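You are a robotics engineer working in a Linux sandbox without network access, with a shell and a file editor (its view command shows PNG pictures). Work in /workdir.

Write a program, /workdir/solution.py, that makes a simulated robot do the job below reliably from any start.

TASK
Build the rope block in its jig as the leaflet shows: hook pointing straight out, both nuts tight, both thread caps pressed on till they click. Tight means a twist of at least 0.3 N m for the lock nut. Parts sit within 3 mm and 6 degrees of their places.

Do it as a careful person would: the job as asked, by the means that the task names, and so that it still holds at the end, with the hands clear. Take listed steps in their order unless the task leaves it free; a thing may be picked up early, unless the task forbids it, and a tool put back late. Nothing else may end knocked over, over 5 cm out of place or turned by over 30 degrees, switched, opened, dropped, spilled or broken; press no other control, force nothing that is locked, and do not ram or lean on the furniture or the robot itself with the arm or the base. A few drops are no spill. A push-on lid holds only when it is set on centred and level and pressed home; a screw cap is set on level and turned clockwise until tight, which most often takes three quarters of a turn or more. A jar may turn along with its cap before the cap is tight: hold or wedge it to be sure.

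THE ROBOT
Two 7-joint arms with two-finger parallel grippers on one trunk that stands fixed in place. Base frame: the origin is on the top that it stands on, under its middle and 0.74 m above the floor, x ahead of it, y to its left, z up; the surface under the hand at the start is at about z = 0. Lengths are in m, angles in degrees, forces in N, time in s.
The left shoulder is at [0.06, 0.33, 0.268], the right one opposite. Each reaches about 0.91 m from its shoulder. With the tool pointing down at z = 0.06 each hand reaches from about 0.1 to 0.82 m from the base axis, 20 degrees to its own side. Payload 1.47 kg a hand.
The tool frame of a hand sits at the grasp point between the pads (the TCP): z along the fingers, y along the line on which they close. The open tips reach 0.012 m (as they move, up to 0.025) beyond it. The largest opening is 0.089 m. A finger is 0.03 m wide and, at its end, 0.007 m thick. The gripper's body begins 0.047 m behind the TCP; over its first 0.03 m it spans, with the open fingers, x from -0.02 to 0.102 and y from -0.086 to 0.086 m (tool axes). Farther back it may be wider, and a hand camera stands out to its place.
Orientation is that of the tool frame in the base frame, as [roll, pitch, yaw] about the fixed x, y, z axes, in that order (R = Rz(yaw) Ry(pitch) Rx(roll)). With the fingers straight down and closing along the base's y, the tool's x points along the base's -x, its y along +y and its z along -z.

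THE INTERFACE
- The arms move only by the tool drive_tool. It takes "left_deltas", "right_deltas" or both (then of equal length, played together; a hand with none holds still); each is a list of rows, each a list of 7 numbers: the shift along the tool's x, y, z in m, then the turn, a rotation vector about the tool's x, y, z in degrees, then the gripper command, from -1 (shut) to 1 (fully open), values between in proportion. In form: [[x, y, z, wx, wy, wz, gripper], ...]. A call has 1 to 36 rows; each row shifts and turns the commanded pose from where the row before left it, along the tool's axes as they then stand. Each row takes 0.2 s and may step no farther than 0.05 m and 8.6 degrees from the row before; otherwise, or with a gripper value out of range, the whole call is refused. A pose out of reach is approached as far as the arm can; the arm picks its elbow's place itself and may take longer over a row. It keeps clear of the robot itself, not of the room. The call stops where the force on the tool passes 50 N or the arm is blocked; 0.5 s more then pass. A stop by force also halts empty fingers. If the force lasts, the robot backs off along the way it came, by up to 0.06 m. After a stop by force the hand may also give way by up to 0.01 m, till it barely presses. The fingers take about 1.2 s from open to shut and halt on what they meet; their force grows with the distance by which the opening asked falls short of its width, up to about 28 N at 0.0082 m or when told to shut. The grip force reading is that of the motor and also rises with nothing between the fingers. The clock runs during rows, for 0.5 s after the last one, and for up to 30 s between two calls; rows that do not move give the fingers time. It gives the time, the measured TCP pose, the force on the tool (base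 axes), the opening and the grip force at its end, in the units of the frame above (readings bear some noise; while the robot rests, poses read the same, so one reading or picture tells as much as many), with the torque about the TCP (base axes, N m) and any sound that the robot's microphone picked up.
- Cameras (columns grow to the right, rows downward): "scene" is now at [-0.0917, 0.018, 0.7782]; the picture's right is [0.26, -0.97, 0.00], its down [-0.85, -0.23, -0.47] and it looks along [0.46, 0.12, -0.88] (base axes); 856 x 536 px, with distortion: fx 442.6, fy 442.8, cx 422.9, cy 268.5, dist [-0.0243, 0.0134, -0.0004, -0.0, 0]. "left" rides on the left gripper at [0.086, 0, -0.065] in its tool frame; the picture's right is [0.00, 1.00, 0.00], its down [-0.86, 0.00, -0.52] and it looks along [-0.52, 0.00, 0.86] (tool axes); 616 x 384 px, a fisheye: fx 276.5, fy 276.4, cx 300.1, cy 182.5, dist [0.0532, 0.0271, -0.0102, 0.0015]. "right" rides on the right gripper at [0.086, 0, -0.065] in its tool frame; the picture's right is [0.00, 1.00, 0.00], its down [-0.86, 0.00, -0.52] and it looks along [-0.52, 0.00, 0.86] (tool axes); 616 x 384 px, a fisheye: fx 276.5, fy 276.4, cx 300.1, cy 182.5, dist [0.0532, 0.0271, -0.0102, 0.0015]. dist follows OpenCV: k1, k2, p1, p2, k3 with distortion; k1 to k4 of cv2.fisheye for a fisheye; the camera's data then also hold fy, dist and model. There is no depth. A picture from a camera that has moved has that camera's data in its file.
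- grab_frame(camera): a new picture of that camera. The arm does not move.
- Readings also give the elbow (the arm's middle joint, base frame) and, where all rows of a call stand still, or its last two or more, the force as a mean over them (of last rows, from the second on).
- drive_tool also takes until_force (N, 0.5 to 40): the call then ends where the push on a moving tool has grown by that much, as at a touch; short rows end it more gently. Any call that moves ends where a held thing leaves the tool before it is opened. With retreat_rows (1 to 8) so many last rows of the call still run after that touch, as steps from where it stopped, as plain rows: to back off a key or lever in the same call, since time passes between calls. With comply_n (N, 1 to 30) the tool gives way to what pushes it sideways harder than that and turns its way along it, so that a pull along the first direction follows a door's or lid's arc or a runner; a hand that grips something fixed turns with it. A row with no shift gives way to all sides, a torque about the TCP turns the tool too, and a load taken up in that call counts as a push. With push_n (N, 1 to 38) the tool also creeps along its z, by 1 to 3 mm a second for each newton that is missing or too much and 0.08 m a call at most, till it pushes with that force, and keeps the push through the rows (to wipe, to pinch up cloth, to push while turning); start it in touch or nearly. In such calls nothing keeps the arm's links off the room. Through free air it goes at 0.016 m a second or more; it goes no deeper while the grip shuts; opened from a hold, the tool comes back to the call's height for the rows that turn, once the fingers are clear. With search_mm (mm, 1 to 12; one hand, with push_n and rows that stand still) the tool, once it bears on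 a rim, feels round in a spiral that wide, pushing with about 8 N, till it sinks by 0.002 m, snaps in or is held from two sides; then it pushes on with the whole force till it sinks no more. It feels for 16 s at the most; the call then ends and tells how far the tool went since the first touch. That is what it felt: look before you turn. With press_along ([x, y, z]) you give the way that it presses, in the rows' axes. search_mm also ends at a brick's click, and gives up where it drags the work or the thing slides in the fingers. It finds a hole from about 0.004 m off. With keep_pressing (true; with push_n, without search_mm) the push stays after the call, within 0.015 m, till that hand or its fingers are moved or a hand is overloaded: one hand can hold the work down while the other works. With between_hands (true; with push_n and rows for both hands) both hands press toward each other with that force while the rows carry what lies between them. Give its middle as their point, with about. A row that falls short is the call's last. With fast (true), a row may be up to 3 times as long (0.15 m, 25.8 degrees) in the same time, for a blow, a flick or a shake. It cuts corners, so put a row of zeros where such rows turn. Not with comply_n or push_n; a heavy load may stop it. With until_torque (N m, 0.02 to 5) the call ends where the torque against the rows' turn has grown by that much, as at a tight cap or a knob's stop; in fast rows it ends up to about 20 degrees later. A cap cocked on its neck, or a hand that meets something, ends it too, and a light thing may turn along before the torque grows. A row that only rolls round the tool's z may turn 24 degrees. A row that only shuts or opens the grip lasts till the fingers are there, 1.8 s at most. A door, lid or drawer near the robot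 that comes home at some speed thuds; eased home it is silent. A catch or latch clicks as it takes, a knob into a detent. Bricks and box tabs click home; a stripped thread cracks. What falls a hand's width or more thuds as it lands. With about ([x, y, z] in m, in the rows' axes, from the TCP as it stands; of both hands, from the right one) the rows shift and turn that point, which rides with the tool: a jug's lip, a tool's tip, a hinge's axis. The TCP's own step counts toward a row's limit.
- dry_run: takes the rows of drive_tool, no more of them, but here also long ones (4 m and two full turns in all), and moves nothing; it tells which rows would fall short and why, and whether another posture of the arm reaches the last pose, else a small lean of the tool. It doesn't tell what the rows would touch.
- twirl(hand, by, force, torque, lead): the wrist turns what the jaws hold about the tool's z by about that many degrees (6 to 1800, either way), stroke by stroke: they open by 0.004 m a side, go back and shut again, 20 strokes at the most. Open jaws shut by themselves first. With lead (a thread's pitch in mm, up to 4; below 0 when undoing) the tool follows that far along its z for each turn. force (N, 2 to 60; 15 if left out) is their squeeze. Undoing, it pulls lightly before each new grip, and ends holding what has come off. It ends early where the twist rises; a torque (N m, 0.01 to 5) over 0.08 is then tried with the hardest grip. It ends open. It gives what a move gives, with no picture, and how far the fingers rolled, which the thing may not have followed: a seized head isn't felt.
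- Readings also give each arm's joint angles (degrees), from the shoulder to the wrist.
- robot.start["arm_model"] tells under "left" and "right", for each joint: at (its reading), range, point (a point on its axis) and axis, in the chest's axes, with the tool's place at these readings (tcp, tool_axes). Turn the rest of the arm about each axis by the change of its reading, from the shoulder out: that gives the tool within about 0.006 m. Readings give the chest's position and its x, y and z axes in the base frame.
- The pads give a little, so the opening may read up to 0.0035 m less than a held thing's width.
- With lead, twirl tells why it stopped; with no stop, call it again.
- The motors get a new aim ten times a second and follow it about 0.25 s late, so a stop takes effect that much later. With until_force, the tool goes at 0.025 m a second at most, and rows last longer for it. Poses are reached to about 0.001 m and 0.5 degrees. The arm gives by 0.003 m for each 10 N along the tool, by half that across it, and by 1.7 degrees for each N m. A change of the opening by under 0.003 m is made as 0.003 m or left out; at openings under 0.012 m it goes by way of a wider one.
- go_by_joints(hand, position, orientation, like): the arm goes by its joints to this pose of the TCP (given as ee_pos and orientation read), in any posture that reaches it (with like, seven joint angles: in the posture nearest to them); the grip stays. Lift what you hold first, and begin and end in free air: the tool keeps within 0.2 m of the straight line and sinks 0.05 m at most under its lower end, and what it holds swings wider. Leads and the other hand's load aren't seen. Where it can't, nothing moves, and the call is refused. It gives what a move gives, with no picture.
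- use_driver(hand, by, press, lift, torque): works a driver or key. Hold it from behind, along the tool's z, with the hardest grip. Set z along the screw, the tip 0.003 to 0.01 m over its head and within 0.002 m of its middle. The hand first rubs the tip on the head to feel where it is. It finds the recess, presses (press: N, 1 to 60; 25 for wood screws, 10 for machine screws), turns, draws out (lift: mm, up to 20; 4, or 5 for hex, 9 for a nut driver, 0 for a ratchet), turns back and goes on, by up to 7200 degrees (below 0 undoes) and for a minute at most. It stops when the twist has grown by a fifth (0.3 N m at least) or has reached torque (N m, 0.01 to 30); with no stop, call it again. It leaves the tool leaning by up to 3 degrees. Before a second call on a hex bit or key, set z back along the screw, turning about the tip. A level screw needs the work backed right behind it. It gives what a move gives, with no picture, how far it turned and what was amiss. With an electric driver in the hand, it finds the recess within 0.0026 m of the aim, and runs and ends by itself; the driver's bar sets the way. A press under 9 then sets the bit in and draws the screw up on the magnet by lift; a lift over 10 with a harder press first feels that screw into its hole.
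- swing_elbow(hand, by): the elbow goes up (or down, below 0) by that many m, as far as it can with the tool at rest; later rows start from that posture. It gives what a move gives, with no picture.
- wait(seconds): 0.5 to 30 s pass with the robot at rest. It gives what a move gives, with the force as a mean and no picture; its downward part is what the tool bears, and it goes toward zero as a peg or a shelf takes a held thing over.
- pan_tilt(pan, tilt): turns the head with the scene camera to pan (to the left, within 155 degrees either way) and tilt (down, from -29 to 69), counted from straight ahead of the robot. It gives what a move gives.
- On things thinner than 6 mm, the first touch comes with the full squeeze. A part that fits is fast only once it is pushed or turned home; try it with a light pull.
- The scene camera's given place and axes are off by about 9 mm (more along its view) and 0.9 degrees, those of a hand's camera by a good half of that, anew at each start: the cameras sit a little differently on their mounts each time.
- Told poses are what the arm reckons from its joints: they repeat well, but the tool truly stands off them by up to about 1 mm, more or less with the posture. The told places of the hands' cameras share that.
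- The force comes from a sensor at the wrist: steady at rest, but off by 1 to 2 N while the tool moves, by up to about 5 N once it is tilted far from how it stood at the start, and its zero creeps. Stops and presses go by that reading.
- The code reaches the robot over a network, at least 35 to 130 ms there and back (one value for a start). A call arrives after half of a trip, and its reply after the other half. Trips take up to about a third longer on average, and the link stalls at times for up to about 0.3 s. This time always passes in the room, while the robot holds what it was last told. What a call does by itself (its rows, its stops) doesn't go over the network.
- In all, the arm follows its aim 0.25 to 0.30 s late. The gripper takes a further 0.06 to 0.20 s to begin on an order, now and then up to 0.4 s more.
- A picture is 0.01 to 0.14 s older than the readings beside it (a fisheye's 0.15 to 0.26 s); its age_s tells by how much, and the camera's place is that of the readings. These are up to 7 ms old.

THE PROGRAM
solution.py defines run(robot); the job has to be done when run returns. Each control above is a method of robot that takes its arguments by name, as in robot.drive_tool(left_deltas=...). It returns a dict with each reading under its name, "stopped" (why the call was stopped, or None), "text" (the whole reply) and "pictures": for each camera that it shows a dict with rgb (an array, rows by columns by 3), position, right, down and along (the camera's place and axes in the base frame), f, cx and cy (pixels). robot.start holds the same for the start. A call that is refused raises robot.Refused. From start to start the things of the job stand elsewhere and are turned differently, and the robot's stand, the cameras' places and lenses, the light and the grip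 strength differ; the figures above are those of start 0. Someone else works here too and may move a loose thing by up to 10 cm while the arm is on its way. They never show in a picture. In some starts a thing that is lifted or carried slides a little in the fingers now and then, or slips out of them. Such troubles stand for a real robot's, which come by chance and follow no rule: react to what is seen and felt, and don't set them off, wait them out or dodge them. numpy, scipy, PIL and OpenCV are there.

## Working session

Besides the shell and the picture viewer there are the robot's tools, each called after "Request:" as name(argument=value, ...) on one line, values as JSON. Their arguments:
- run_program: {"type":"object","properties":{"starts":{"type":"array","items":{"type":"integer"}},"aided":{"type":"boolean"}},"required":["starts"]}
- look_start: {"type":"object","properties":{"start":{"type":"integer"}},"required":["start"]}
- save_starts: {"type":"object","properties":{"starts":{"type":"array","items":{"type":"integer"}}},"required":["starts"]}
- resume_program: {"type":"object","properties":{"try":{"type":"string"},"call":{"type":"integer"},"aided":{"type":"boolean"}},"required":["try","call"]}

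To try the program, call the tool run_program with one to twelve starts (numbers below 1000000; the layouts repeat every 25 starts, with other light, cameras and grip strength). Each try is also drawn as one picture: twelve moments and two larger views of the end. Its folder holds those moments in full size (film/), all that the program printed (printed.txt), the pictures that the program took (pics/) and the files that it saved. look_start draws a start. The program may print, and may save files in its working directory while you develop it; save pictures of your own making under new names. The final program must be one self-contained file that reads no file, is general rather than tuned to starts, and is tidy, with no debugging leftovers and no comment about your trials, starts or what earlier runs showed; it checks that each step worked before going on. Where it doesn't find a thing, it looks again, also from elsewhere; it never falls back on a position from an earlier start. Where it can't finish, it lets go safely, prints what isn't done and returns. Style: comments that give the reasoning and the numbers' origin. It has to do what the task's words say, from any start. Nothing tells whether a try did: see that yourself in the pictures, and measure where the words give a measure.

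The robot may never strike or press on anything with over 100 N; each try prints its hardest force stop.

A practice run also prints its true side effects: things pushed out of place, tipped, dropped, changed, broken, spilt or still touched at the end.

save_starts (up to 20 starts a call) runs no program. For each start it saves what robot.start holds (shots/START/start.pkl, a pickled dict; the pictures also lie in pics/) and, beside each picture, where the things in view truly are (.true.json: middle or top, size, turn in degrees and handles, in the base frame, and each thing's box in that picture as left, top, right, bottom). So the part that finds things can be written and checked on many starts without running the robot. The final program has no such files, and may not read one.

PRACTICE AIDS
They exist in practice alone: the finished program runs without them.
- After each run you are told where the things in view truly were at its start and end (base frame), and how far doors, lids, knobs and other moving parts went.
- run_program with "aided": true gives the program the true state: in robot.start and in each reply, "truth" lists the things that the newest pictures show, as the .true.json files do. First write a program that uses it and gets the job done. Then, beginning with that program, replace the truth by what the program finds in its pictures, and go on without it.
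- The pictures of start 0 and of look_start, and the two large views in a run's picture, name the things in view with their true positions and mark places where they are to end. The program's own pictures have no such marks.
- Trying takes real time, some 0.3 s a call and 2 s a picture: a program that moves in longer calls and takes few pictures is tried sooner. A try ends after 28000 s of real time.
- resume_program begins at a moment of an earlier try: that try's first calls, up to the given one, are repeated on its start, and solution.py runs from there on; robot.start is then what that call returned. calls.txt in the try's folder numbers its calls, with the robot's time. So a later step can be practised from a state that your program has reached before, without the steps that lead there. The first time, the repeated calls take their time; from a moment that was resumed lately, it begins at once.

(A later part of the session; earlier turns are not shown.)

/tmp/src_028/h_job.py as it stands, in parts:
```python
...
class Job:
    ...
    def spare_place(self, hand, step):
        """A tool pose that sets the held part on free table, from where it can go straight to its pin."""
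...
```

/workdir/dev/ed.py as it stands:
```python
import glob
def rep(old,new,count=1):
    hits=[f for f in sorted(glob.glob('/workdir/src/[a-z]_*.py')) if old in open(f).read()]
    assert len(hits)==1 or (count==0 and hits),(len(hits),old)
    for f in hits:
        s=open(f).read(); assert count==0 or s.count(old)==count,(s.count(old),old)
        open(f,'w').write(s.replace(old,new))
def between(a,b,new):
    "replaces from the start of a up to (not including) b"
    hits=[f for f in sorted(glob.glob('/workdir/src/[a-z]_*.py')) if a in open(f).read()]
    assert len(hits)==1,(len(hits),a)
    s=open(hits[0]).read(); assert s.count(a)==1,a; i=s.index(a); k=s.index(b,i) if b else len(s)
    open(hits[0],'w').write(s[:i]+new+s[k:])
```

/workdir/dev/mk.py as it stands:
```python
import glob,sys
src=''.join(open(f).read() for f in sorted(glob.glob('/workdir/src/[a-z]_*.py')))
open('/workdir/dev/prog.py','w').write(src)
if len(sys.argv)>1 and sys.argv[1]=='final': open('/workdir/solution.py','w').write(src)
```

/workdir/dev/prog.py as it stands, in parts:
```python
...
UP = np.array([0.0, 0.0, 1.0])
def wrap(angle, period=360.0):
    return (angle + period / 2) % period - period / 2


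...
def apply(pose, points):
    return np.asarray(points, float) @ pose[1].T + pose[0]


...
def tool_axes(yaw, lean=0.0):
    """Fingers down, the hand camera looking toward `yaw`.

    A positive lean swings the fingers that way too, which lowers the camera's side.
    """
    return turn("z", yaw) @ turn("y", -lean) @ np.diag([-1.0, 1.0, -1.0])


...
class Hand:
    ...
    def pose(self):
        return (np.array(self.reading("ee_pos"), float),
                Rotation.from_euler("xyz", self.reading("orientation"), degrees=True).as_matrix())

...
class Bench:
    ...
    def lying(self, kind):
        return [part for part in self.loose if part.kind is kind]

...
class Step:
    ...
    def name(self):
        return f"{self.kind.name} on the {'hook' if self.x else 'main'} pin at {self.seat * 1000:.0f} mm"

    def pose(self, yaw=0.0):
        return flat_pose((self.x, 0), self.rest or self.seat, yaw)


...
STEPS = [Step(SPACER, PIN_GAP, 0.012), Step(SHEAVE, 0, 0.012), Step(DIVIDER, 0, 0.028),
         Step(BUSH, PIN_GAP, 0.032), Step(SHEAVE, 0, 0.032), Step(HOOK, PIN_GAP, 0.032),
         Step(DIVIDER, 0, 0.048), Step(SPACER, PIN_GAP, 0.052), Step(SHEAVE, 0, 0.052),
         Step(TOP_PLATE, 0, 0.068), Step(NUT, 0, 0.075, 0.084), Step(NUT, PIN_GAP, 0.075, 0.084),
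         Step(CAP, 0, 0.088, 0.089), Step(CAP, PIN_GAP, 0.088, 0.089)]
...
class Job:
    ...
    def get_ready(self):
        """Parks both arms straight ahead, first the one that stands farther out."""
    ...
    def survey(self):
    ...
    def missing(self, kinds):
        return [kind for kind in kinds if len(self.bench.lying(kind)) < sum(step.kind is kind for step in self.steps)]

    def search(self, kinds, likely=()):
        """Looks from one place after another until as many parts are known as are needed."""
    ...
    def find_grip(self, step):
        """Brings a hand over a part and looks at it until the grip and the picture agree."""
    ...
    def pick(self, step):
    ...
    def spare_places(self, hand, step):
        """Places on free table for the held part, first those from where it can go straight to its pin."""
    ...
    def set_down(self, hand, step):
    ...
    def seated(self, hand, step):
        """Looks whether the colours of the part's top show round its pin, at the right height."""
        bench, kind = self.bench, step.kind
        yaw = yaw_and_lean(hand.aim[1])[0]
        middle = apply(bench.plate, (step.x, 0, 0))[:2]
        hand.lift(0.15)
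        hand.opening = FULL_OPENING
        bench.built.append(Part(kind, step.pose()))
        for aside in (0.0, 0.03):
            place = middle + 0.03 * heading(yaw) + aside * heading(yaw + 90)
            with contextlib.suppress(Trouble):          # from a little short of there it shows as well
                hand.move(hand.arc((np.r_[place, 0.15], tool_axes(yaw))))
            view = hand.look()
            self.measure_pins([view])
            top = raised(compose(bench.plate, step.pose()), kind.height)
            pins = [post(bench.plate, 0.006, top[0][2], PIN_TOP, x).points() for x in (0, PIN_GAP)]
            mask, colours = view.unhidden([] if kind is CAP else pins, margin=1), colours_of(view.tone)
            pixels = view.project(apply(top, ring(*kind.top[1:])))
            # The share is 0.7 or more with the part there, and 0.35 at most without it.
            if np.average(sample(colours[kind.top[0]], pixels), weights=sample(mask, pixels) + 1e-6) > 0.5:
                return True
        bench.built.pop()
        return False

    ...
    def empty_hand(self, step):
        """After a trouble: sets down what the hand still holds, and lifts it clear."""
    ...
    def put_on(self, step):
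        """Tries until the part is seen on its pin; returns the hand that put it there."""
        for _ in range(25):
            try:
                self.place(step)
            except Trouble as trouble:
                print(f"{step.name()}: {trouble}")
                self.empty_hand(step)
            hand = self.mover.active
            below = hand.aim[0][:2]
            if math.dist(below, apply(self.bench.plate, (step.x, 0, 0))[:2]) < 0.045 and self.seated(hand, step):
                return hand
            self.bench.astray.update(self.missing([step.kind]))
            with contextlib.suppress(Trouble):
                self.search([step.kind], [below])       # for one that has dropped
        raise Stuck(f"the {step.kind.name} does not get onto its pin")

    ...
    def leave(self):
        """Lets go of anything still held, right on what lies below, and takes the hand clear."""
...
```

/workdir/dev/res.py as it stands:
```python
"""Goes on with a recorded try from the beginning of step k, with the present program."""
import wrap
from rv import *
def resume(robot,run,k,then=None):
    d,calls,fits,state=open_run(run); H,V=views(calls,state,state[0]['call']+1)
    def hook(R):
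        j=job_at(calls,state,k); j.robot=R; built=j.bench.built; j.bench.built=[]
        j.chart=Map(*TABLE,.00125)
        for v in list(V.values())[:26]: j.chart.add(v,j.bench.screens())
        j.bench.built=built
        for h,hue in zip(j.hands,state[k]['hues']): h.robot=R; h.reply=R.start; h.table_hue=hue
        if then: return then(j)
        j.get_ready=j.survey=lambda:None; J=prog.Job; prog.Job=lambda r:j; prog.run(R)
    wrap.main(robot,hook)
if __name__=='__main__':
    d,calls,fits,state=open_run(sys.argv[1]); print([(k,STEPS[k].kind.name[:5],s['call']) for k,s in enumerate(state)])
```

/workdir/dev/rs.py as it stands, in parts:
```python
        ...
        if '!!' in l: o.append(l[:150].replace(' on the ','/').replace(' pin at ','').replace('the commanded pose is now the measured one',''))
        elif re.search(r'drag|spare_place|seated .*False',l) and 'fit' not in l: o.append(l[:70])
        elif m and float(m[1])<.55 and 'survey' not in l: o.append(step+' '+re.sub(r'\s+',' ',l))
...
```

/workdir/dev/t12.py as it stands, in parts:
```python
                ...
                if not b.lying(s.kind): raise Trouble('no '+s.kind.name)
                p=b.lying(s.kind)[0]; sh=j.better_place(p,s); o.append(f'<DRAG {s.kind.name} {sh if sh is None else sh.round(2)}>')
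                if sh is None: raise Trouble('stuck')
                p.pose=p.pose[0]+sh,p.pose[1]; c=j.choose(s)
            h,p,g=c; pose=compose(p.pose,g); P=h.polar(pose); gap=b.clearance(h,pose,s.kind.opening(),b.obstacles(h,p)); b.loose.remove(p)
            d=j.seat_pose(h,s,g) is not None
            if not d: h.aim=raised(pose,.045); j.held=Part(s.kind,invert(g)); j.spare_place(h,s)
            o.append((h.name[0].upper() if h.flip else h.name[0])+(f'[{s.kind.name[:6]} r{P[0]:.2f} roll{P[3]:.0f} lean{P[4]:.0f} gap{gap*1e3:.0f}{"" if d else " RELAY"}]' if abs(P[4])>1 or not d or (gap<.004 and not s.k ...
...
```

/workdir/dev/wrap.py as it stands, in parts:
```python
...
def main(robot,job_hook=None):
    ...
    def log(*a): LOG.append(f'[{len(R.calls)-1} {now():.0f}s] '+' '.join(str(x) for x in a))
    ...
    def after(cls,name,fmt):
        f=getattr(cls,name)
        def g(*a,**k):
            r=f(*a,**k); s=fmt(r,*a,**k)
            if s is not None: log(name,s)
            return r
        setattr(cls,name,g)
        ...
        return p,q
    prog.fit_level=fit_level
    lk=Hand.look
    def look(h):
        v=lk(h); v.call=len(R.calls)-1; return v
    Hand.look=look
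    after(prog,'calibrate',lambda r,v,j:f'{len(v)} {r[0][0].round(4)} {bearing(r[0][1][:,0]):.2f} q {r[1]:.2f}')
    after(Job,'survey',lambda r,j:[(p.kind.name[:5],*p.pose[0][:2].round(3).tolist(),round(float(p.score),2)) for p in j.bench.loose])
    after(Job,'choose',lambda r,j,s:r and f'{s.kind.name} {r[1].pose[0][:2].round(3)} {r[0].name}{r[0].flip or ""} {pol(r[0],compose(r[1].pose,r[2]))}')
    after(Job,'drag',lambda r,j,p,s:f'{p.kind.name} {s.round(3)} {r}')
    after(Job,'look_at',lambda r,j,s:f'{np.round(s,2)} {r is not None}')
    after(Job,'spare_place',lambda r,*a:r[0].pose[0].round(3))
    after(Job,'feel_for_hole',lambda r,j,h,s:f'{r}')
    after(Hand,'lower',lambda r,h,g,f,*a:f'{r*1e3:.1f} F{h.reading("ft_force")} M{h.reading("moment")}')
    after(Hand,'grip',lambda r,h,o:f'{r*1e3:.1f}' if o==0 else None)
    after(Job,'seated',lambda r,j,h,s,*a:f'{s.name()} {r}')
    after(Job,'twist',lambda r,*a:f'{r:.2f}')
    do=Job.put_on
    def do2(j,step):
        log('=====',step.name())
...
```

```bash
cd /workdir/dev && python3 - <<'E'
from ed import *
rep('''            with contextlib.suppress(Trouble):
                self.search([step.kind], [below])       # for one that has dropped
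''','''            self.search([step.kind], [below])       # for one that has dropped
''')
s=open('wrap.py').read()
s=s.replace("""after(Job,'drag',lambda r,j,p,s:f'{p.kind.name} {s.round(3)} {r}')""","""after(Job,'drag',lambda r,j,p,s:f'{p.kind.name} {p.pose[0].round(3)} {r}')""")
s=s.replace("""after(Job,'spare_place',lambda r,*a:r[0].pose[0].round(3))""","""after(Job,'set_down',lambda r,j,*a:j.bench.loose[-1].pose[0].round(3))""")
s=s.replace("""{r[1].pose[0][:2].round(3)} {r[0].name}""","""{r[1].pose[0][:2].round(3)}{" ON SIDE" if r[1].on_side else ""} {r[0].name}""")
open('wrap.py','w').write(s)
s=open('rs.py').read(); s=s.replace('drag|spare_place','drag|set_down'); open('rs.py','w').write(s)
s=open('t12.py').read()
s=s.replace("j.spare_place(h,s)","next(j.spare_places(h,s))").replace("sh if sh is None else sh.round(2)","sh and (sh[0]-p.pose[0]).round(2)").replace("p.pose=p.pose[0]+sh,p.pose[1]","p.pose=sh")
open('t12.py','w').write(s)
E
python3 mk.py; cat > x1.py <<'E'
"dev experiment: lays small parts on their sides, forgets them, and has the program recover them"
import wrap, prog
from prog import *
def topple(j,step):
    g=prog.grasps
    prog.grasps=lambda part:((l,p) for l,p in g(part) if l==28 or part.kind is not step.kind)
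    try: hand=j.pick(step)
    finally: prog.grasps=g
    k=step.kind; c=apply(j.held.pose,k.height/2*UP); ax=tool_axes(0,-45).T
    j.held.pose=c-.018*ax[:,2],ax
    j.set_down(hand,step); j.bench.loose.pop()
    j.bench.astray.update(j.missing([k])); j.search([k],[hand.aim[0][:2]])
def hook(R):
    j=Job(R); j.get_ready(); j.survey()
    prog.log('=====','x')
    for i in (12,0,3,10):
        step=STEPS[i]; prog.log('=====',step.name())
        try:
            n=len(j.bench.lying(step.kind)); old=list(j.bench.loose); topple(j,step)
            new=[p for p in j.bench.loose if p not in old]; prog.log('found',[(p.kind.name,p.pose[0].round(3),round(p.score,2)) for p in new])
            keep=[p for p in j.bench.lying(step.kind) if p in old]
            ch=j.choices; j.choices=lambda p,*a,**k:[] if p in keep else ch(p,*a,**k)
            hand=j.pick(step); j.set_down(hand,step)
            j.find_grip(step); j.choices=ch
        except Trouble as t: prog.print(t); j.empty_hand(step)
    j.leave()
def run(robot): wrap.main(robot,hook)
E
cat > ../solution.py <<'E'
import sys; sys.path.insert(0,'/workdir/dev')
from x1 import run
E
(python3 t12.py 0 1 2 3 4 5 6 7 8 9 10 11 12 > /tmp/t12a.txt 2>&1 &) ; cat rs.py
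```

```text
"""Short summary of the runs of a batch."""
import sys,glob,re,pickle,numpy as np
for d in sorted(glob.glob(f'/workdir/runs/{sys.argv[1]}*'),key=lambda d:int(d.split('start')[-1])):
    try: L=open(d+'/log.txt').read().splitlines()
    except Exception: print(d,'no log'); continue
    o=[]; step=''
    for l in L:
        if '=====' in l: step=l.split('===== ')[1].replace(' on the ','/').replace(' pin at ','').replace(' mm','')
        m=re.search(r' q ([\d.]+)',l)
        if '!!' in l: o.append(l[:150].replace(' on the ','/').replace(' pin at ','').replace('the commanded pose is now the measured one',''))
        elif re.search(r'drag|set_down|seated .*False',l) and 'fit' not in l: o.append(l[:70])
        elif m and float(m[1])<.55 and 'survey' not in l: o.append(step+' '+re.sub(r'\s+',' ',l))
    n=sum('look_at' in l for l in L); p=sum(bool(re.search(r'lower ([2-9]|\d\d)',l)) for l in L)
    print(d.split('/')[-1],f'looks {n} pecks {p} twist',*[l.split()[-1] for l in L if '] twist' in l],L[-1]); print('   '+'\n   '.join(o[:int(sys.argv[2]) if sys.argv[2:] else 12]))
```

Request:
run_program(starts=[601,605], aided=true)

```text
start 601: the program crashed; ended at 0 s after 0 calls; force stops 0; side effects: none; picture: runs/035_start601/film.png
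truly, at the start (base frame, m): rope sheave middle [0.286, 0.375, 0.008], turned 148.0 degrees; rope sheave middle [0.325, 0.227, 0.008], turned 17.0 degrees; rope sheave middle [0.235, 0.108, 0.008], turned 155.0 degrees; divider plate middle [0.25, -0.323, 0.016], turned -90.0 degrees; black spacer middle [0.401, -0.113, 0.008], turned -75.0 degrees; divider plate middle [0.34, -0.323, 0.016], turned -90.0 degrees; black spacer middle [0.463, 0.296, 0.008], turned -43.0 degrees; top cheek plate middle [0.43, -0.323, 0.017], turned -90.0 degrees; brass hook bush middle [0.378, 0.308, 0.008], turned -171.0 degrees; lifting hook middle [0.471, 0.017, 0.008], turned 93.0 degrees; lock nut middle [0.341, 0.301, 0.006], turned 4.0 degrees; thread cap middle [0.467, -0.107, 0.008], turned 108.0 degrees; lock nut middle [0.466, -0.237, 0.006], turned 136.0 degrees; thread cap middle [0.212, -0.106, 0.008], turned 99.0 degrees; pinned cheek plate middle [0.3, -0.046, 0.051], turned -90.0 degrees; block leaflet middle [0.627, -0.119, 0.133], turned -90.0 degrees
truly, at the end (base frame, m): rope sheave middle [0.286, 0.375, 0.008], turned 148.0 degrees; rope sheave middle [0.325, 0.227, 0.008], turned 17.0 degrees; rope sheave middle [0.235, 0.108, 0.008], turned 155.0 degrees; divider plate middle [0.25, -0.323, 0.016], turned -90.0 degrees; black spacer middle [0.401, -0.113, 0.008], turned -75.0 degrees; divider plate middle [0.34, -0.323, 0.016], turned -90.0 degrees; black spacer middle [0.463, 0.296, 0.008], turned -43.0 degrees; top cheek plate middle [0.43, -0.323, 0.017], turned -90.0 degrees; brass hook bush middle [0.378, 0.308, 0.008], turned -171.0 degrees; lifting hook middle [0.471, 0.017, 0.008], turned 93.0 degrees; lock nut middle [0.341, 0.301, 0.006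], turned 4.0 degrees; thread cap middle [0.467, -0.107, 0.008], turned 108.0 degrees; lock nut middle [0.466, -0.237, 0.006], turned 136.0 degrees; thread cap middle [0.212, -0.106, 0.008], turned 99.0 degrees; pinned cheek plate middle [0.3, -0.046, 0.051], turned -90.0 degrees; block leaflet middle [0.627, -0.119, 0.133], turned -90.0 degrees
Traceback (most recent call last):
  File "/workdir/dev/x1.py", line 27, in run
    def run(robot): wrap.main(robot,hook)
                    ^^^^^^^^^
AttributeError: 'function' object has no attribute 'main'

start 605: the program crashed; ended at 0 s after 0 calls; force stops 0; side effects: none; picture: runs/035_start605/film.png
truly, at the start (base frame, m): rope sheave middle [0.151, 0.175, 0.008], turned -92.0 degrees; rope sheave middle [0.359, 0.033, 0.008], turned -61.0 degrees; rope sheave middle [0.063, 0.218, 0.008], turned -89.0 degrees; divider plate middle [0.2, -0.323, 0.016], turned -90.0 degrees; black spacer middle [0.347, -0.111, 0.008], turned -3.0 degrees; divider plate middle [0.29, -0.323, 0.016], turned -90.0 degrees; black spacer middle [0.144, -0.107, 0.008], turned 49.0 degrees; top cheek plate middle [0.38, -0.323, 0.017], turned -90.0 degrees; brass hook bush middle [0.255, 0.346, 0.008], turned -179.0 degrees; lifting hook middle [0.25, 0.11, 0.008], turned 131.0 degrees; lock nut middle [0.088, -0.117, 0.006], turned -116.0 degrees; thread cap middle [0.353, 0.204, 0.008], turned -174.0 degrees; lock nut middle [0.449, -0.11, 0.006], turned 26.0 degrees; thread cap middle [0.165, -0.25, 0.008], turned 95.0 degrees; block leaflet middle [0.62, -0.078, 0.133], turned -91.0 degrees; pinned cheek plate middle [0.25, -0.046, 0.051], turned -90.0 degrees
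truly, at the end (base frame, m): rope sheave middle [0.151, 0.175, 0.008], turned -92.0 degrees; rope sheave middle [0.359, 0.033, 0.008], turned -61.0 degrees; rope sheave middle [0.063, 0.218, 0.008], turned -89.0 degrees; divider plate middle [0.2, -0.323, 0.016], turned -90.0 degrees; black spacer middle [0.347, -0.111, 0.008], turned -3.0 degrees; divider plate middle [0.29, -0.323, 0.016], turned -90.0 degrees; black spacer middle [0.144, -0.107, 0.008], turned 49.0 degrees; top cheek plate middle [0.38, -0.323, 0.017], turned -90.0 degrees; brass hook bush middle [0.255, 0.346, 0.008], turned -179.0 degrees; lifting hook middle [0.25, 0.11, 0.008], turned 131.0 degrees; lock nut middle [0.088, -0.117, 0.006], turned -116.0 degrees; thread cap middle [0.353, 0.204, 0.008], turned -174.0 degrees; lock nut middle [0.449, -0.11, 0.006], turned 26.0 degrees; thread cap middle [0.165, -0.25, 0.008], turned 95.0 degrees; block leaflet middle [0.62, -0.078, 0.133], turned -91.0 degrees; pinned cheek plate middle [0.25, -0.046, 0.051], turned -90.0 degrees
Traceback (most recent call last):
  File "/workdir/dev/x1.py", line 27, in run
    def run(robot): wrap.main(robot,hook)
                    ^^^^^^^^^
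AttributeError: 'function' object has no attribute 'main'
```

```bash
cd /workdir/dev && sed -i 's/^import wrap, prog/import wrap as harness, prog/; s/wrap.main/harness.main/' x1.py && sed -i 's/^import wrap$/import wrap as harness/; s/wrap.main/harness.main/' res.py
```

```text
(no output)
```

Request:
run_program(starts=[601,605], aided=true)

```text
start 601: the program ran to its end; ended at 472 s after 310 calls; force stops 0; side effects: none; picture: runs/036_start601/film.png
truly, at the start (base frame, m): rope sheave middle [0.286, 0.375, 0.008], turned 148.0 degrees; rope sheave middle [0.325, 0.227, 0.008], turned 17.0 degrees; rope sheave middle [0.235, 0.108, 0.008], turned 155.0 degrees; divider plate middle [0.25, -0.323, 0.016], turned -90.0 degrees; black spacer middle [0.401, -0.113, 0.008], turned -75.0 degrees; divider plate middle [0.34, -0.323, 0.016], turned -90.0 degrees; black spacer middle [0.463, 0.296, 0.008], turned -43.0 degrees; top cheek plate middle [0.43, -0.323, 0.017], turned -90.0 degrees; brass hook bush middle [0.378, 0.308, 0.008], turned -171.0 degrees; lifting hook middle [0.471, 0.017, 0.008], turned 93.0 degrees; lock nut middle [0.341, 0.301, 0.006], turned 4.0 degrees; thread cap middle [0.467, -0.107, 0.008], turned 108.0 degrees; lock nut middle [0.466, -0.237, 0.006], turned 136.0 degrees; thread cap middle [0.212, -0.106, 0.008], turned 99.0 degrees; pinned cheek plate middle [0.3, -0.046, 0.051], turned -90.0 degrees; block leaflet middle [0.627, -0.119, 0.133], turned -90.0 degrees
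truly, at the end (base frame, m): rope sheave middle [0.286, 0.375, 0.008], turned 148.0 degrees; rope sheave middle [0.325, 0.227, 0.008], turned 17.0 degrees; rope sheave middle [0.235, 0.108, 0.008], turned 155.0 degrees; divider plate middle [0.25, -0.323, 0.016], turned -90.0 degrees; black spacer middle [0.401, -0.113, 0.008], turned -75.0 degrees; divider plate middle [0.34, -0.323, 0.016], turned -90.0 degrees; black spacer middle [0.462, 0.241, 0.008], turned -170.0 degrees; top cheek plate middle [0.43, -0.323, 0.017], turned -90.0 degrees; brass hook bush middle [0.47, 0.329, 0.009], turned 90.0 degrees; lifting hook middle [0.471, 0.017, 0.008], turned 93.0 degrees; lock nut middle [0.465, 0.423, 0.009], turned 104.0 degrees; thread cap middle [0.471, -0.149, 0.008], turned -111.0 degrees; lock nut middle [0.466, -0.237, 0.006], turned 136.0 degrees; thread cap middle [0.212, -0.106, 0.008], turned 99.0 degrees; blue box spanner middle [0.33, -0.45, 0.054], turned 0.0 degrees; block leaflet middle [0.627, -0.119, 0.133], turned -90.0 degrees

start 605: the program ran to its end; ended at 436 s after 288 calls; force stops 0; side effects: none; picture: runs/036_start605/film.png
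truly, at the start (base frame, m): rope sheave middle [0.151, 0.175, 0.008], turned -92.0 degrees; rope sheave middle [0.359, 0.033, 0.008], turned -61.0 degrees; rope sheave middle [0.063, 0.218, 0.008], turned -89.0 degrees; divider plate middle [0.2, -0.323, 0.016], turned -90.0 degrees; black spacer middle [0.347, -0.111, 0.008], turned -3.0 degrees; divider plate middle [0.29, -0.323, 0.016], turned -90.0 degrees; black spacer middle [0.144, -0.107, 0.008], turned 49.0 degrees; top cheek plate middle [0.38, -0.323, 0.017], turned -90.0 degrees; brass hook bush middle [0.255, 0.346, 0.008], turned -179.0 degrees; lifting hook middle [0.25, 0.11, 0.008], turned 131.0 degrees; lock nut middle [0.088, -0.117, 0.006], turned -116.0 degrees; thread cap middle [0.353, 0.204, 0.008], turned -174.0 degrees; lock nut middle [0.449, -0.11, 0.006], turned 26.0 degrees; thread cap middle [0.165, -0.25, 0.008], turned 95.0 degrees; block leaflet middle [0.62, -0.078, 0.133], turned -91.0 degrees; pinned cheek plate middle [0.25, -0.046, 0.051], turned -90.0 degrees
truly, at the end (base frame, m):
```

```bash
cd /workdir; cat /tmp/t12a.txt; for s in 601 605; do echo "--- $s"; sed -n '/===== x/,$p' runs/036_start$s/log.txt | sed 's/ F\[.*//; s/  */ /g' | cut -c1-150; done
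```

```text
0 12 wall 0.30 llrr[brass  r0.56 roll-156 lean10 gap5]l[sheave r0.21 roll4 lean10 gap20]l[hook r0.33 roll-5 lean0 gap20 RELAY]rl[spacer r0.20 roll-1 lean10 gap20]L[sheave r0.17 roll-5 lean0 gap20 RELAY]rrlrl
1 11 wall 0.29 llrllr<DRAG divider plate [0.07 0.   0.  ]>rrlrlrrr
2 8 wall 0.29 rrlrr[sheave r0.78 roll-22 lean-20 gap9 RELAY]lrll[sheave r0.82 roll-2 lean-40 gap20 RELAY]lrr[lock n r0.74 roll6 lean-12 gap20]lr[thread r0.33 roll-117 lean-12 gap9]
3 11 wall 0.31 llrL[brass  r0.12 roll-2 lean10 gap8 RELAY]llrL[spacer r0.12 roll-6 lean10 gap9 RELAY]l[sheave r0.19 roll4 lean10 gap11]rlrll
4 11 wall 0.15 rlrL[brass  r0.14 roll3 lean0 gap12 RELAY]l[sheave r0.18 roll8 lean10 gap20]lrlr[sheave r0.52 roll155 lean10 gap18]rllll
5 11 rlrl[brass  r0.19 roll-4 lean10 gap20]l[sheave r0.18 roll-2 lean10 gap20]l<DRAG divider plate [0.07 0.   0.  ]>rrL[sheave r0.11 roll-1 lean20 gap8 RELAY]rrrlR[thread r0.13 roll-2 lean0 gap9 RELAY]
6 12 wall 0.27 llrlllrl[spacer r0.34 roll-113 lean-6 gap5]L[sheave r0.12 roll-1 lean10 gap9 RELAY]rrlrl
7 13 wall 0.30 lrrll[sheave r0.20 roll-2 lean10 gap20]l<DRAG divider plate [0.07 0.   0.  ]>rrl[sheave r0.17 roll7 lean10 gap20]rlrrr
8 11 wall 0.29 llrll[sheave r0.20 roll1 lean10 gap20]l<DRAG divider plate [0.07 0.   0.  ]>rl[spacer r0.34 roll81 lean10 gap9]r[sheave r0.53 roll-122 lean10 gap12]rrlrr
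9 12 wall 0.30 rrl[divide r0.71 roll24 lean-6 gap6]l[brass  r0.38 roll2 lean10 gap20]lR[hook r0.20 roll83 lean0 gap20 RELAY]r[divide r0.71 roll-26 lean-6 gap6]rrlrrlr
10 11 wall 0.28 llrlll<DRAG divider plate [0.07 0.   0.  ]>rL[spacer r0.12 roll-1 lean10 gap7 RELAY]l[sheave r0.21 roll7 lean10 gap20]rrlrl
11 11 wall 0.28 llrlll<DRAG divider plate [0.07 0.   0.  ]>rlL[sheave r0.17 roll-0 lean0 gap20 RELAY]rlrrr
12 12 wall 0.22 llrl[brass  r0.19 roll-3 lean10 gap15]ll<DRAG divider plate [0.07 0.   0.  ]>rrlrrL[lock n r0.15 roll25 lean0 gap8 RELAY]rr
--- 601
[104 137s] ===== x
[104 137s] ===== thread cap on the main pin at 88 mm
[104 137s] choose thread cap [ 0.466 -0.108] right [46, 29, 3, 91, 28]
[110 150s] fit measure [-0.27 -1.33] -0.0 q 0.97
[110 150s] fit measure [0.33 0.33] 0.0 q 0.99
[113 154s] lower -0.6
[114 156s] grip 18.2
[118 166s] lower -0.7
[121 170s] set_down [ 0.47 -0.15 0. ]
[127 179s] look_at [ 0.43 -0.17] True
[127 179s] found [('thread cap', array([ 0.453, -0.159, 0. ]), 0.96), ('thread cap', array([ 0.225, -0.107, 0. ]), 0.71)]
[127 179s] choose thread cap [ 0.453 -0.159] right [43, 23, 3, 22, 0]
[133 188s] fit measure [-0.41 0.37] -0.0 q 0.92
[133 188s] fit measure [ 0. -0.23] 17.1 q 1.0
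[133 188s] fit measure [-1.34 -0.59] -0.0 q 0.98
[136 193s] lower -0.1
[137 194s] grip 18.2
[141 201s] lower 1.2
[144 205s] set_down [ 0.47 -0.15 0. ]
[144 205s] choose thread cap [ 0.47 -0.15] right [45, 24, 3, 40, 0]
[148 208s] fit measure [-0.09 -0.25] 0.0 q 0.97
[148 208s] fit measure [0.07 0.72] 9.2 q 0.0
[148 208s] fit measure [1.25 4.11] 118.9 q 0.82
[148 208s] fit measure [ 0.26 -0.09] 0.0 q 0.99
[148 208s] ===== spacer on the hook pin at 12 mm
[148 208s] choose spacer [0.465 0.296] left [41, -5, 3, 5, 28]
[155 221s] fit measure [-1.31 0.28] 0.0 q 0.97
[155 221s] fit measure [-1.07 0.27] 0.0 q 0.76
[155 221s] fit measure [0.23 0.38] -0.9 q 0.88
[158 226s] lower 0.3
[159 227s] grip 22.1
[163 235s] lower -0.4
[166 239s] set_down [0.47 0.27 0. ]
[172 246s] look_at [0.43 0.28] True
[172 246s] found [('spacer', array([0.468, 0.273, 0. ]), 0.97), ('spacer', array([0.266, 0.128, 0. ]), 0.78), ('spacer', array([0.275, 0.111, 0. ]), 0
[172 246s] choose spacer [0.468 0.273] left [41, -8, 3, -7, 0]
[178 256s] fit measure [ 9.42 -1.25] 0.0 q 0.5
[178 256s] fit measure [-1.18 0.95] 168.9 q 0.88
[178 256s] choose spacer [0.466 0.274] ON SIDE left [41, -8, 3, -3, 20]
[182 260s] fit measure [-11.12 0.23] 0.0 q 0.54
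[182 260s] fit measure [-0.14 0.11] 0.7 q 0.92
[185 264s] lower 0.1
[186 266s] grip 20.5
[190 273s] lower 1.7
[193 277s] set_down [0.47 0.24 0. ]
[193 277s] choose spacer [0.47 0.24] left [42, -12, 3, 0, 0]
[197 282s] fit measure [7.88 0.57] 0.0 q 0.96
[197 282s] ===== brass bush on the hook pin at 32 mm
[197 282s] choose brass bush [0.378 0.308] left [32, -4, 3, 19, 28]
[201 286s] fit measure [ 0.66 -0.15] -0.0 q 1.0
[201 286s] fit measure [-0.3 -0.14] 6.3 q 1.0
[201 286s] fit measure [-0.6 -5.64] -0.0 q 0.49
[201 286s] fit measure [-12.2 -8.23] -1.1 q 0.52
[204 291s] lower 0.6
[205 293s] grip 18.5
[209 301s] lower -0.7
[212 305s] set_down [0.47 0.33 0. ]
[218 313s] look_at [0.43 0.33] True
[218 313s] found [('spacer', array([0.413, 0.582, 0. ]), 0.67), ('brass bush', array([0.466, 0.328, 0. ]), 0.97)]
[218 313s] choose brass bush [0.466 0.328] left [41, 0, 3, 0, 0]
[224 321s] fit measure [-0.21 0.26] -0.0 q 0.96
[224 321s] fit measure [-0.52 0.17] -0.0 q 0.5
[224 321s] fit measure [1.03 0.16] -0.3 q 0.66
[227 326s] lower 0.2
[228 327s] grip 17.2
[232 333s] lower -0.1
[235 337s] set_down [0.47 0.33 0. ]
[235 337s] choose brass bush [0.47 0.33] left [41, 0, 3, 0, 0]
[239 340s] fit measure [0.39 0.3 ] 0.0 q 0.93
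[239 340s] fit measure [-1.51 0.02] -0.0 q 0.58
[239 340s] fit measure [ 1.03 -0.13] -1.2 q 0.7
[239 340s] ===== lock nut on the main pin at 75 mm
[239 340s] choose lock nut [0.342 0.301] left [29, -5, 3, 42, 28]
[245 349s] fit measure [0.39 0.02] -0.0 q 0.99
[245 349s] fit measure [-0.07 -0.33] -1.6 q 1.0
[248 353s] lower 0.5
[249 355s] grip 16.8
[253 363s] lower -0.1
[256 367s] set_down [0.47 0.42 0. ]
[262 375s] look_at [0.43 0.41] True
[262 375s] found [('spacer', array([0.366, 0.584, 0. ]), 0.84), ('spacer', array([0.346, 0.253, 0. ]), 0.75), ('spacer', array([0.422, 0.584, 0. ]), 0
[262 375s] choose lock nut [0.465 0.423] left [42, 13, 3, 17, 0]
[268 384s] fit measure [0.29 0. ] -28.5 q 0.44
[268 384s] fit measure [-0.77 1.86] 14.2 q 0.7
[268 384s] choose lock nut [0.463 0.582] left [48, 32, 3, -2, 0]
[274 394s] fit measure [-13.5 6.5] 0.0 q 0.0
[274 394s] fit measure [4.87 8.35] 89.6 q 0.54
[274 394s] fit measure [-4.38 10.65] -30.6 q 0.38
[274 394s] fit measure [3.1 9.81] 0.6 q 0.42
[274 394s] fit measure [0.28 1.02] -0.0 q 0.36
[274 394s] fit measure [-11.16 -6.97] 1.6 q 0.66
[274 394s] fit measure [-11.71 8.12] -0.0 q 0.21
[274 394s] fit measure [-11.17 4.35] 61.9 q 0.44
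[274 394s] fit measure [13.98 -2.65] 0.0 q 0.26
[274 394s] fit measure [7.9 0.58] 89.5 q 0.58
[274 394s] fit measure [-10.47 4.95] 0.0 q 0.33
[274 394s] fit measure [3.4 2.39] 71.6 q 0.44
[274 394s] fit measure [12.78 -6.74] 0.0 q 0.31
[274 394s] fit measure [-4.63 -2.92] 86.4 q 0.48
[274 394s] choose lock nut [0.333 0.586] left [37, 43, 3, 107, -6]
[280 405s] fit measure [ 4. 11.11] -0.0 q 0.47
[280 405s] fit measure [ 8.7 10.68] 74.5 q 0.33
[280 405s] fit measure [ 8.5 11.5] 0.0 q 0.0
[280 405s] fit measure [10. 10.5] 0.0 q 0.0
[280 405s] fit measure [1.57 8.37] -0.1 q 0.21
[280 405s] fit measure [-1.06 9.37] 90.1 q 0.46
[280 405s] fit measure [12.58 -4.87] 0.0 q 0.28
[280 405s] fit measure [-9.92 -8.41] 91.4 q 0.54
[280 405s] fit measure [-9.61 -3.78] -30.1 q 0.43
[280 405s] fit measure [-2.51 -0.8 ] 91.7 q 0.66
[280 405s] fit measure [-12.73 1.76] -29.8 q 0.41
[280 405s] fit measure [4.33 4.86] 109.7 q 0.46
[280 405s] fit measure [ 3.41 -16.32] -30.4 q 0.29
[280 405s] fit measure [-14.36 -3.35] 91.5 q 0.56
[280 405s] choose lock nut [0.417 0.697] left [51, 46, 3, 44, -12]
[286 417s] fit measure [14.47 -1.55] 0.0 q 0.07
[286 417s] fit measure [14.5 -2. ] 45.0 q 0.0
[286 417s] fit measure [ 6. -13.5] 0.0 q 0.0
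[286 417s] fit measure [ 5.5 -13.5] 0.0 q 0.0
[286 417s] fit measure [-15. 0.] 0.0 q 0.0
[286 417s] fit measure [-15. 0.] 0.0 q 0.0
[286 417s] fit measure [-3.5 14.46] -0.0 q 0.28
[286 417s] fit measure [-0.2 8.4] -0.1 q 0.52
[286 417s] fit measure [-12.5 -8. ] -30.0 q 0.0
[286 417s] fit measure [-14. -5.] 0.0 q 0.0
[286 417s] fit measure [9.42 2.5 ] 3.1 q 0.25
[286 417s] fit measure [ 3.35 14.34] 91.2 q 0.46
[286 417s] fit measure [-2.48 13.45] -30.1 q 0.23
[286 417s] fit measure [-2.17 13.01] 89.6 q 0.36
[286 417s] fit measure [-11.5 -9.5] -30.0 q 0.0
[286 417s] fit measure [-10. -11.] 0.0 q 0.0
[286 417s] fit measure [-14.76 2.17] -0.0 q 0.19
[286 417s] fit measure [ 1.45 -14.8 ] 89.1 q 0.24
[286 417s] fit measure [ -7. -13.] 0.0 q 0.0
[286 417s] fit measure [ 0. -15.] 0.0 q 0.0
[286 417s] fit measure [-0.79 12.22] 0.0 q 0.5
[286 417s] fit measure [-7.45 5.34] 115.5 q 0.6
[286 417s] fit measure [-14. -5.] 0.0 q 0.0
[286 417s] fit measure [-14. -5.] 0.0 q 0.0
[286 417s] fit measure [10.12 -6.85] -29.9 q 0.26
[286 417s] fit measure [ -3.59 -11.12] 59.7 q 0.5
[286 417s] fit measure [-15. 0.] -30.0 q 0.0
[286 417s] fit measure [-15. 0.] 0.0 q 0.0
[286 417s] fit measure [-14.53 -2.53] -30.0 q 0.02
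[286 417s] fit measure [-14.51 2.45] 15.0 q 0.06
[286 417s] fit measure [ 5.41 -8.73] -29.8 q 0.33
[286 417s] fit measure [-15. 0.] 165.0 q 0.0
[286 417s] fit measure [-8.77 -9.62] -29.8 q 0.3
[286 417s] fit measure [-13.39 -2.66] 119.6 q 0.23
[286 417s] fit measure [-1.54 15.03] -0.0 q 0.17
[286 417s] fit measure [-0.04 -0.31] 90.5 q 0.44
[286 417s] fit measure [-13.65 -1.72] 0.0 q 0.24
[286 417s] fit measure [ 2.07 -8.05] 89.6 q 0.2
[286 417s] fit measure [-13.17 0.54] -0.0 q 0.17
[286 417s] fit measure [12.2 -6.34] 90.7 q 0.28
[286 417s] fit measure [-4.01 -0.16] -0.0 q 0.24
[286 417s] fit measure [-3.13 -6.67] 89.8 q 0.32
[286 417s] fit measure [-5.35 3.61] 0.0 q 0.31
[286 417s] fit measure [12.38 -8.23] 177.6 q 0.5
[286 417s] choose lock nut [0.563 0.739] left [65, 39, 3, -9, 0]
[292 431s] fit measure [-1.58 0.05] -29.1 q 0.74
[292 431s] fit measure [4.66 4.12] 105.1 q 0.57
[292 431s] fit measure [12.32 -1.72] -29.0 q 0.74
[292 431s] fit measure [14.08 0.96] 106.2 q 0.83
[292 431s] fit measure [-14.95 5.28] -29.5 q 0.74
[292 431s] fit measure [-8.34 9.37] 105.0 q 0.6
[292 431s] fit measure [ -5.27 -11.46] 20.6 q 0.25
[292 431s] fit measure [2.82 5.72] 88.0 q 0.3
[292 431s] fit measure [-2.47 11.89] 25.8 q 0.36
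[292 431s] fit measure [-1.69 14.12] 0.8 q 0.42
[292 431s] fit measure [-12.43 10.17] -0.0 q 0.68
[292 431s] fit measure [-9.88 8.76] 89.9 q 0.78
[292 431s] fit measure [-2.6 13.97] 0.0 q 0.19
[292 431s] fit measure [-5.5 13.3] 87.3 q 0.42
[292 431s] fit measure [ 0.81 14.39] 0.0 q 0.11
[292 431s] fit measure [ 2.43 14.13] 89.1 q 0.4
[292 431s] fit measure [-5.7 -4.45] 20.2 q 0.36
[292 431s] fit measure [-6.61 3.53] 88.4 q 0.44
[292 431s] fit measure [ 1.17 -15.97] -29.9 q 0.2
[292 431s] fit measure [ 2.98 -14.46] 60.4 q 0.28
[292 431s] choose lock nut [0.566 0.656] left [60, 33, 3, -3, 0]
[296 438s] fit measure [-2.97 1.31] -0.0 q 0.67
[296 438s] fit measure [-3.13 1.45] 0.5 q 0.43
[296 438s] fit measure [-13.44 3.6 ] 0.0 q 0.22
[296 438s] fit measure [-3.1 0.61] 90.5 q 0.34
[296 438s] fit measure [ 9.94 -10.1 ] 25.6 q 0.31
[296 438s] fit measure [-10.27 -9.07] 167.7 q 0.44
[296 438s] fit measure [-12.47 7.01] 19.6 q 0.25
[296 438s] fit measure [-14.25 -5.33] 89.2 q 0.3
[296 438s] fit measure [ 0.11 -14.4 ] -0.0 q 0.19
[296 438s] fit measure [ 0.13 -15.19] 104.8 q 0.24
[296 438s] fit measure [ 7.9 -1.05] -0.0 q 0.35
[296 438s] fit measure [-0.27 13.12] 76.0 q 0.52
[296 438s] fit measure [ 3.44 -13.19] 0.0 q 0.32
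[296 438s] fit measure [ -1.44 -13.83] -0.1 q 0.24
[296 438s] fit measure [-5.57 1.6 ] -0.0 q 0.31
[296 438s] fit measure [ 2.61 13.67] 87.9 q 0.62
[296 438s] fit measure [ 0.36 -14.62] 0.0 q 0.36
[296 438s] fit measure [ -6.24 -13.14] 89.7 q 0.18
[296 438s] fit measure [11.29 3.72] -0.0 q 0.26
[296 438s] fit measure [14.58 0.23] 90.1 q 0.41
[296 438s] fit measure [-10.98 8.54] 0.0 q 0.25
[296 438s] fit measure [-9.73 3.81] -0.1 q 0.3
[296 438s] fit measure [-5.32 12.94] 20.6 q 0.31
[296 438s] fit measure [-12.66 9.55] 84.1 q 0.3
[296 438s] choose lock nut [0.543 0.65 ] left [58, 34, 3, -4, 10]
[300 445s] fit measure [-1.31 -0.1 ] -0.0 q 0.32
[300 445s] fit measure [12.62 -0.26] -0.8 q 0.28
[300 445s] fit measure [12.05 3.33] -0.0 q 0.4
[300 445s] fit measure [-0.1 -2.49] 97.8 q 0.56
[300 445s] fit measure [-9.05 -3.57] 0.0 q 0.33
[300 445s] fit measure [ 6.68 -14.27] 122.0 q 0.49
[300 445s] fit measure [ 3.92 -14.48] -18.5 q 0.31
[300 445s] fit measure [ 4.24 -14.54] 127.4 q 0.42
[300 445s] fit measure [10.89 -7.16] -0.0 q 0.31
[300 445s] fit measure [-1.31 10.24] 75.3 q 0.54
[300 445s] fit measure [-2.5 -5.55] -0.0 q 0.29
[300 445s] fit measure [7.28 8.67] 89.6 q 0.42
[300 445s] fit measure [ 4.11 -14.6 ] -0.0 q 0.24
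[300 445s] fit measure [ -6.88 -11.95] 61.4 q 0.22
[300 445s] fit measure [-7.46 -3.42] 0.0 q 0.36
[300 445s] fit measure [-8.55 12.38] 91.3 q 0.42
[300 445s] fit measure [ -0.28 -15.58] -0.0 q 0.32
[300 445s] fit measure [-11.75 -0.93] -0.4 q 0.28
[300 445s] fit measure [-9.51 -3.18] 0.0 q 0.26
[300 445s] fit measure [-12.03 0.35] 86.0 q 0.24
[300 445s] fit measure [-7.54 10.44] -9.9 q 0.31
[300 445s] fit measure [-10.51 6.92] 88.7 q 0.36
[300 445s] fit measure [0.65 3.23] 0.0 q 0.44
[300 445s] fit measure [-7.41 -2.11] 106.7 q 0.42
[300 445s] fit measure [-4.86 -1.93] -0.0 q 0.36
[300 445s] fit measure [ 9.94 -0.53] 106.7 q 0.46
[300 445s] fit measure [-9.76 11.83] -11.3 q 0.36
[300 445s] fit measure [-2.95 14.11] 96.2 q 0.6
[300 445s] fit measure [ 7.05 12.32] -5.2 q 0.31
[300 445s] fit measure [ 3.62 12.05] 75.3 q 0.52
[300 445s] fit measure [ 1.41 13.75] -10.5 q 0.3
[300 445s] fit measure [-4.84 16.33] 79.0 q 0.4
[300 445s] drag lock nut [ 0.466 -0.233 0. ] False
[300 445s] drag lock nut [0.46 0.674 0. ] False
[300 445s] drag lock nut [0.462 0.711 0. ] False
[300 445s] drag lock nut [0.46 0.689 0. ] False
[306 460s] fit measure [-6.6 13.5] -0.0 q 0.32
[306 460s] fit measure [-6.02 8.98] 87.3 q 0.54
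[306 460s] fit measure [0.59 7.35] -0.0 q 0.28
[306 460s] fit measure [-3.51 -2.35] 88.4 q 0.24
[306 460s] fit measure [13.12 -3.49] -0.0 q 0.16
[306 460s] fit measure [13.93 -4.32] -0.2 q 0.58
[306 460s] fit measure [-10.87 0.95] 0.0 q 0.33
[306 460s] fit measure [-5.86 -0.96] 89.3 q 0.44
[306 460s] fit measure [14.58 3.47] -0.0 q 0.14
[306 460s] fit measure [11.8 11.05] 59.6 q 0.45
[306 460s] fit measure [-6.5 10.5] 0.0 q 0.0
[306 460s] fit measure [-8. 11.5] 0.0 q 0.0
[306 460s] fit measure [-6. 13.] 0.0 q 0.0
[306 460s] fit measure [-7.5 9.5] 0.0 q 0.0
[306 460s] fit measure [ -6.7 -14.75] 0.0 q 0.22
[306 460s] fit measure [-12.46 5.45] 59.6 q 0.46
[306 460s] fit measure [ 3.11 13.67] -0.0 q 0.19
[306 460s] fit measure [ 4.68 14.79] 59.6 q 0.5
[306 460s] fit measure [-6.63 13.81] -0.0 q 0.25
[306 460s] fit measure [-9.04 10.66] 59.3 q 0.46
[306 460s] fit measure [-4.91 -4.63] -29.3 q 0.41
[306 460s] fit measure [-10.22 -4.35] -1.1 q 0.62
[306 460s] fit measure [ 2.73 -14.82] -20.7 q 0.11
[306 460s] fit measure [ 2.51 -15.16] -1.7 q 0.24
[306 460s] fit measure [ 1.61 14.05] 20.7 q 0.46
[306 460s] fit measure [-3.2 10.94] 72.0 q 0.34
[306 460s] fit measure [-13.74 -3.01] 0.1 q 0.43
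[306 460s] fit measure [-6.11 -0.38] 92.5 q 0.5
[306 460s] fit measure [ 5.85 -11.24] 19.8 q 0.25
[306 460s] fit measure [ 8.83 -8.46] 88.9 q 0.3
[306 460s] fit measure [-13.45 6.61] -0.0 q 0.22
[306 460s] fit measure [10.54 -7.3 ] 72.8 q 0.36
[306 460s] fit measure [10.35 -2.94] -0.0 q 0.35
[306 460s] fit measure [ 3.34 -1.33] 59.8 q 0.56
[306 460s] fit measure [ 7.72 -3.26] -0.0 q 0.24
[306 460s] fit measure [-10.55 8.29] 60.9 q 0.7
[306 460s] fit measure [-0.8 2.58] 0.0 q 0.29
[306 460s] fit measure [-12.64 6.2 ] 59.9 q 0.56
[306 460s] fit measure [-14.39 -5.28] 0.0 q 0.31
[306 460s] fit measure [-19.84 -3.61] 103.3 q 0.7
[306 460s] fit measure [14.82 2.39] 0.0 q 0.35
[306 460s] fit measure [-15.07 -2.06] 104.6 q 0.4
[306 460s] fit measure [1.18 0.19] -0.0 q 0.36
[306 460s] fit measure [ -4.89 -14.78] 105.0 q 0.42
[306 460s] fit measure [-0.25 13.3 ] 8.9 q 0.41
[306 460s] fit measure [-1.33 13.56] 97.0 q 0.58
[306 460s] fit measure [ -2.49 -12.96] 8.3 q 0.49
[306 460s] fit measure [ -7.44 -12.45] 60.1 q 0.56
[306 460s] drag lock nut [0.386 0.625 0. ] True
[306 460s] !! no hand can get at a lock nut
cpu 64
--- 605
[104 146s] ===== x
[104 146s] ===== thread cap on the main pin at 88 mm
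[104 146s] choose thread cap [0.355 0.205] left [33, -23, 3, -7, 28]
[111 161s] fit measure [-1.83 -0.02] -0.0 q 1.0
[114 166s] lower 0.1
[115 168s] grip 18.1
[119 176s] lower -0.3
[122 180s] set_down [0.44 0.15 0. ]
[128 188s] look_at [0.4 0.17] True
[128 188s] found [('thread cap', array([0.44 , 0.151, 0. ]), 0.96)]
[128 188s] choose thread cap [0.44 0.151] left [42, -25, 3, -5, 0]
[134 197s] fit measure [-0.07 0.13] 0.0 q 0.69
[134 197s] fit measure [-0.56 0.18] 152.3 q 0.6
[137 202s] lower -0.1
[138 204s] grip 18.1
[142 210s] lower 0.6
[145 214s] set_down [0.44 0.15 0. ]
[145 214s] choose thread cap [0.44 0.15] left [42, -25, 3, -15, 0]
[149 218s] fit measure [1.8 4.04] 0.0 q 0.69
[149 218s] fit measure [1.66 4.43] 149.5 q 0.62
[149 218s] ===== spacer on the hook pin at 12 mm
[149 218s] choose spacer [ 0.347 -0.11 ] right [37, 37, 3, -7, 28]
[156 232s] fit measure [-0.92 -1.05] 0.0 q 0.99
[159 237s] lower -0.1
[160 239s] grip 21.2
[164 247s] lower -0.4
[167 251s] set_down [ 0.38 -0.06 0. ]
[173 260s] look_at [ 0.35 -0.09] True
[173 260s] found [('spacer', array([ 0.378, -0.064, 0. ]), 0.98), ('spacer', array([0.182, 0.15 , 0. ]), 0.71)]
[173 260s] choose spacer [ 0.378 -0.064] right [41, 40, 3, 5, 0]
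[179 270s] fit measure [-1.11 -0.36] -32.8 q 1.0
[179 270s] fit measure [6. 7.14] -0.0 q 0.42
[179 270s] fit measure [-1.99 -0.21] 39.5 q 1.0
[179 270s] choose spacer [ 0.376 -0.064] ON SIDE right [41, 40, 3, -1, 20]
[183 275s] fit measure [-0.05 0.53] -0.7 q 1.0
[183 275s] fit measure [11.01 0.46] 0.0 q 0.61
[183 275s] fit measure [0.56 0.05] 1.0 q 0.98
[186 280s] lower -0.7
[187 282s] grip 20.4
[191 290s] lower 1.0
[194 293s] set_down [ 0.38 -0.06 0. ]
[194 293s] choose spacer [ 0.38 -0.06] right [42, 40, 3, 0, 0]
[198 299s] fit measure [ 0.02 -0.24] -0.3 q 1.0
[198 299s] fit measure [4.98 2.11] 0.0 q 0.94
[198 299s] ===== brass bush on the hook pin at 32 mm
[198 299s] choose brass bush [0.256 0.346] left [20, 5, 3, -5, 28]
[205 310s] fit measure [-1.18 0.43] 0.0 q 1.0
[208 315s] lower 0.2
[209 317s] grip 18.5
[213 325s] lower -0.8
[216 329s] set_down [0.47 0.42 0. ]
[222 336s] look_at [0.43 0.41] True
[222 336s] found [('spacer', array([0.347, 0.584, 0. ]), 0.83), ('spacer', array([0.417, 0.585, 0. ]), 0.61), ('brass bush', array([0.463, 0.422, 0. ]
[222 336s] choose brass bush [0.463 0.422] left [41, 13, 3, 2, 0]
[228 345s] fit measure [1.25 0.48] -0.0 q 0.47
[228 345s] fit measure [1.3 0.31] 12.7 q 0.72
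[231 350s] lower 0.2
[232 351s] grip 17.2
[236 358s] lower 0.4
[239 361s] set_down [0.47 0.42 0. ]
[239 361s] choose brass bush [0.47 0.42] left [42, 12, 3, 0, 0]
[243 364s] fit measure [0.17 0.53] 0.0 q 0.53
[243 364s] fit measure [0.64 0.76] 14.4 q 0.78
[243 364s] choose brass bush [0.471 0.421] ON SIDE left [42, 12, 3, -1, 20]
[247 368s] fit measure [-0.81 0.19] 0.0 q 0.5
[247 368s] fit measure [-0.06 0.06] 1.1 q 0.68
[247 368s] ===== lock nut on the main pin at 75 mm
[247 368s] choose lock nut [ 0.449 -0.11 ] right [45, 30, 3, 86, 28]
[254 379s] fit measure [-0.17 0.24] 0.4 q 1.0
[254 379s] fit measure [-15. -0.] 0.0 q 0.0
[254 379s] fit measure [-15. -0.] 0.0 q 0.0
[257 384s] lower 0.4
[258 386s] grip 17.2
[262 396s] lower -0.5
[265 400s] set_down [ 0.44 -0.15 0. ]
[271 408s] look_at [ 0.4 -0.17] True
[271 408s] found [('lock nut', array([ 0.438, -0.156, 0. ]), 0.92), ('lock nut', array([ 0.189, -0.062, 0. ]), 0.84)]
[271 408s] choose lock nut [ 0.438 -0.156] right [42, 25, 3, 65, 0]
[277 418s] fit measure [0.15 8.1 ] 10.2 q 0.51
[277 418s] fit measure [-0.1 1.06] 18.2 q 0.66
[280 423s] lower -0.3
[281 425s] grip 12.0
[283 428s] !! the fingers missed the lock nut, ending 12 mm apart
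cpu 31
```

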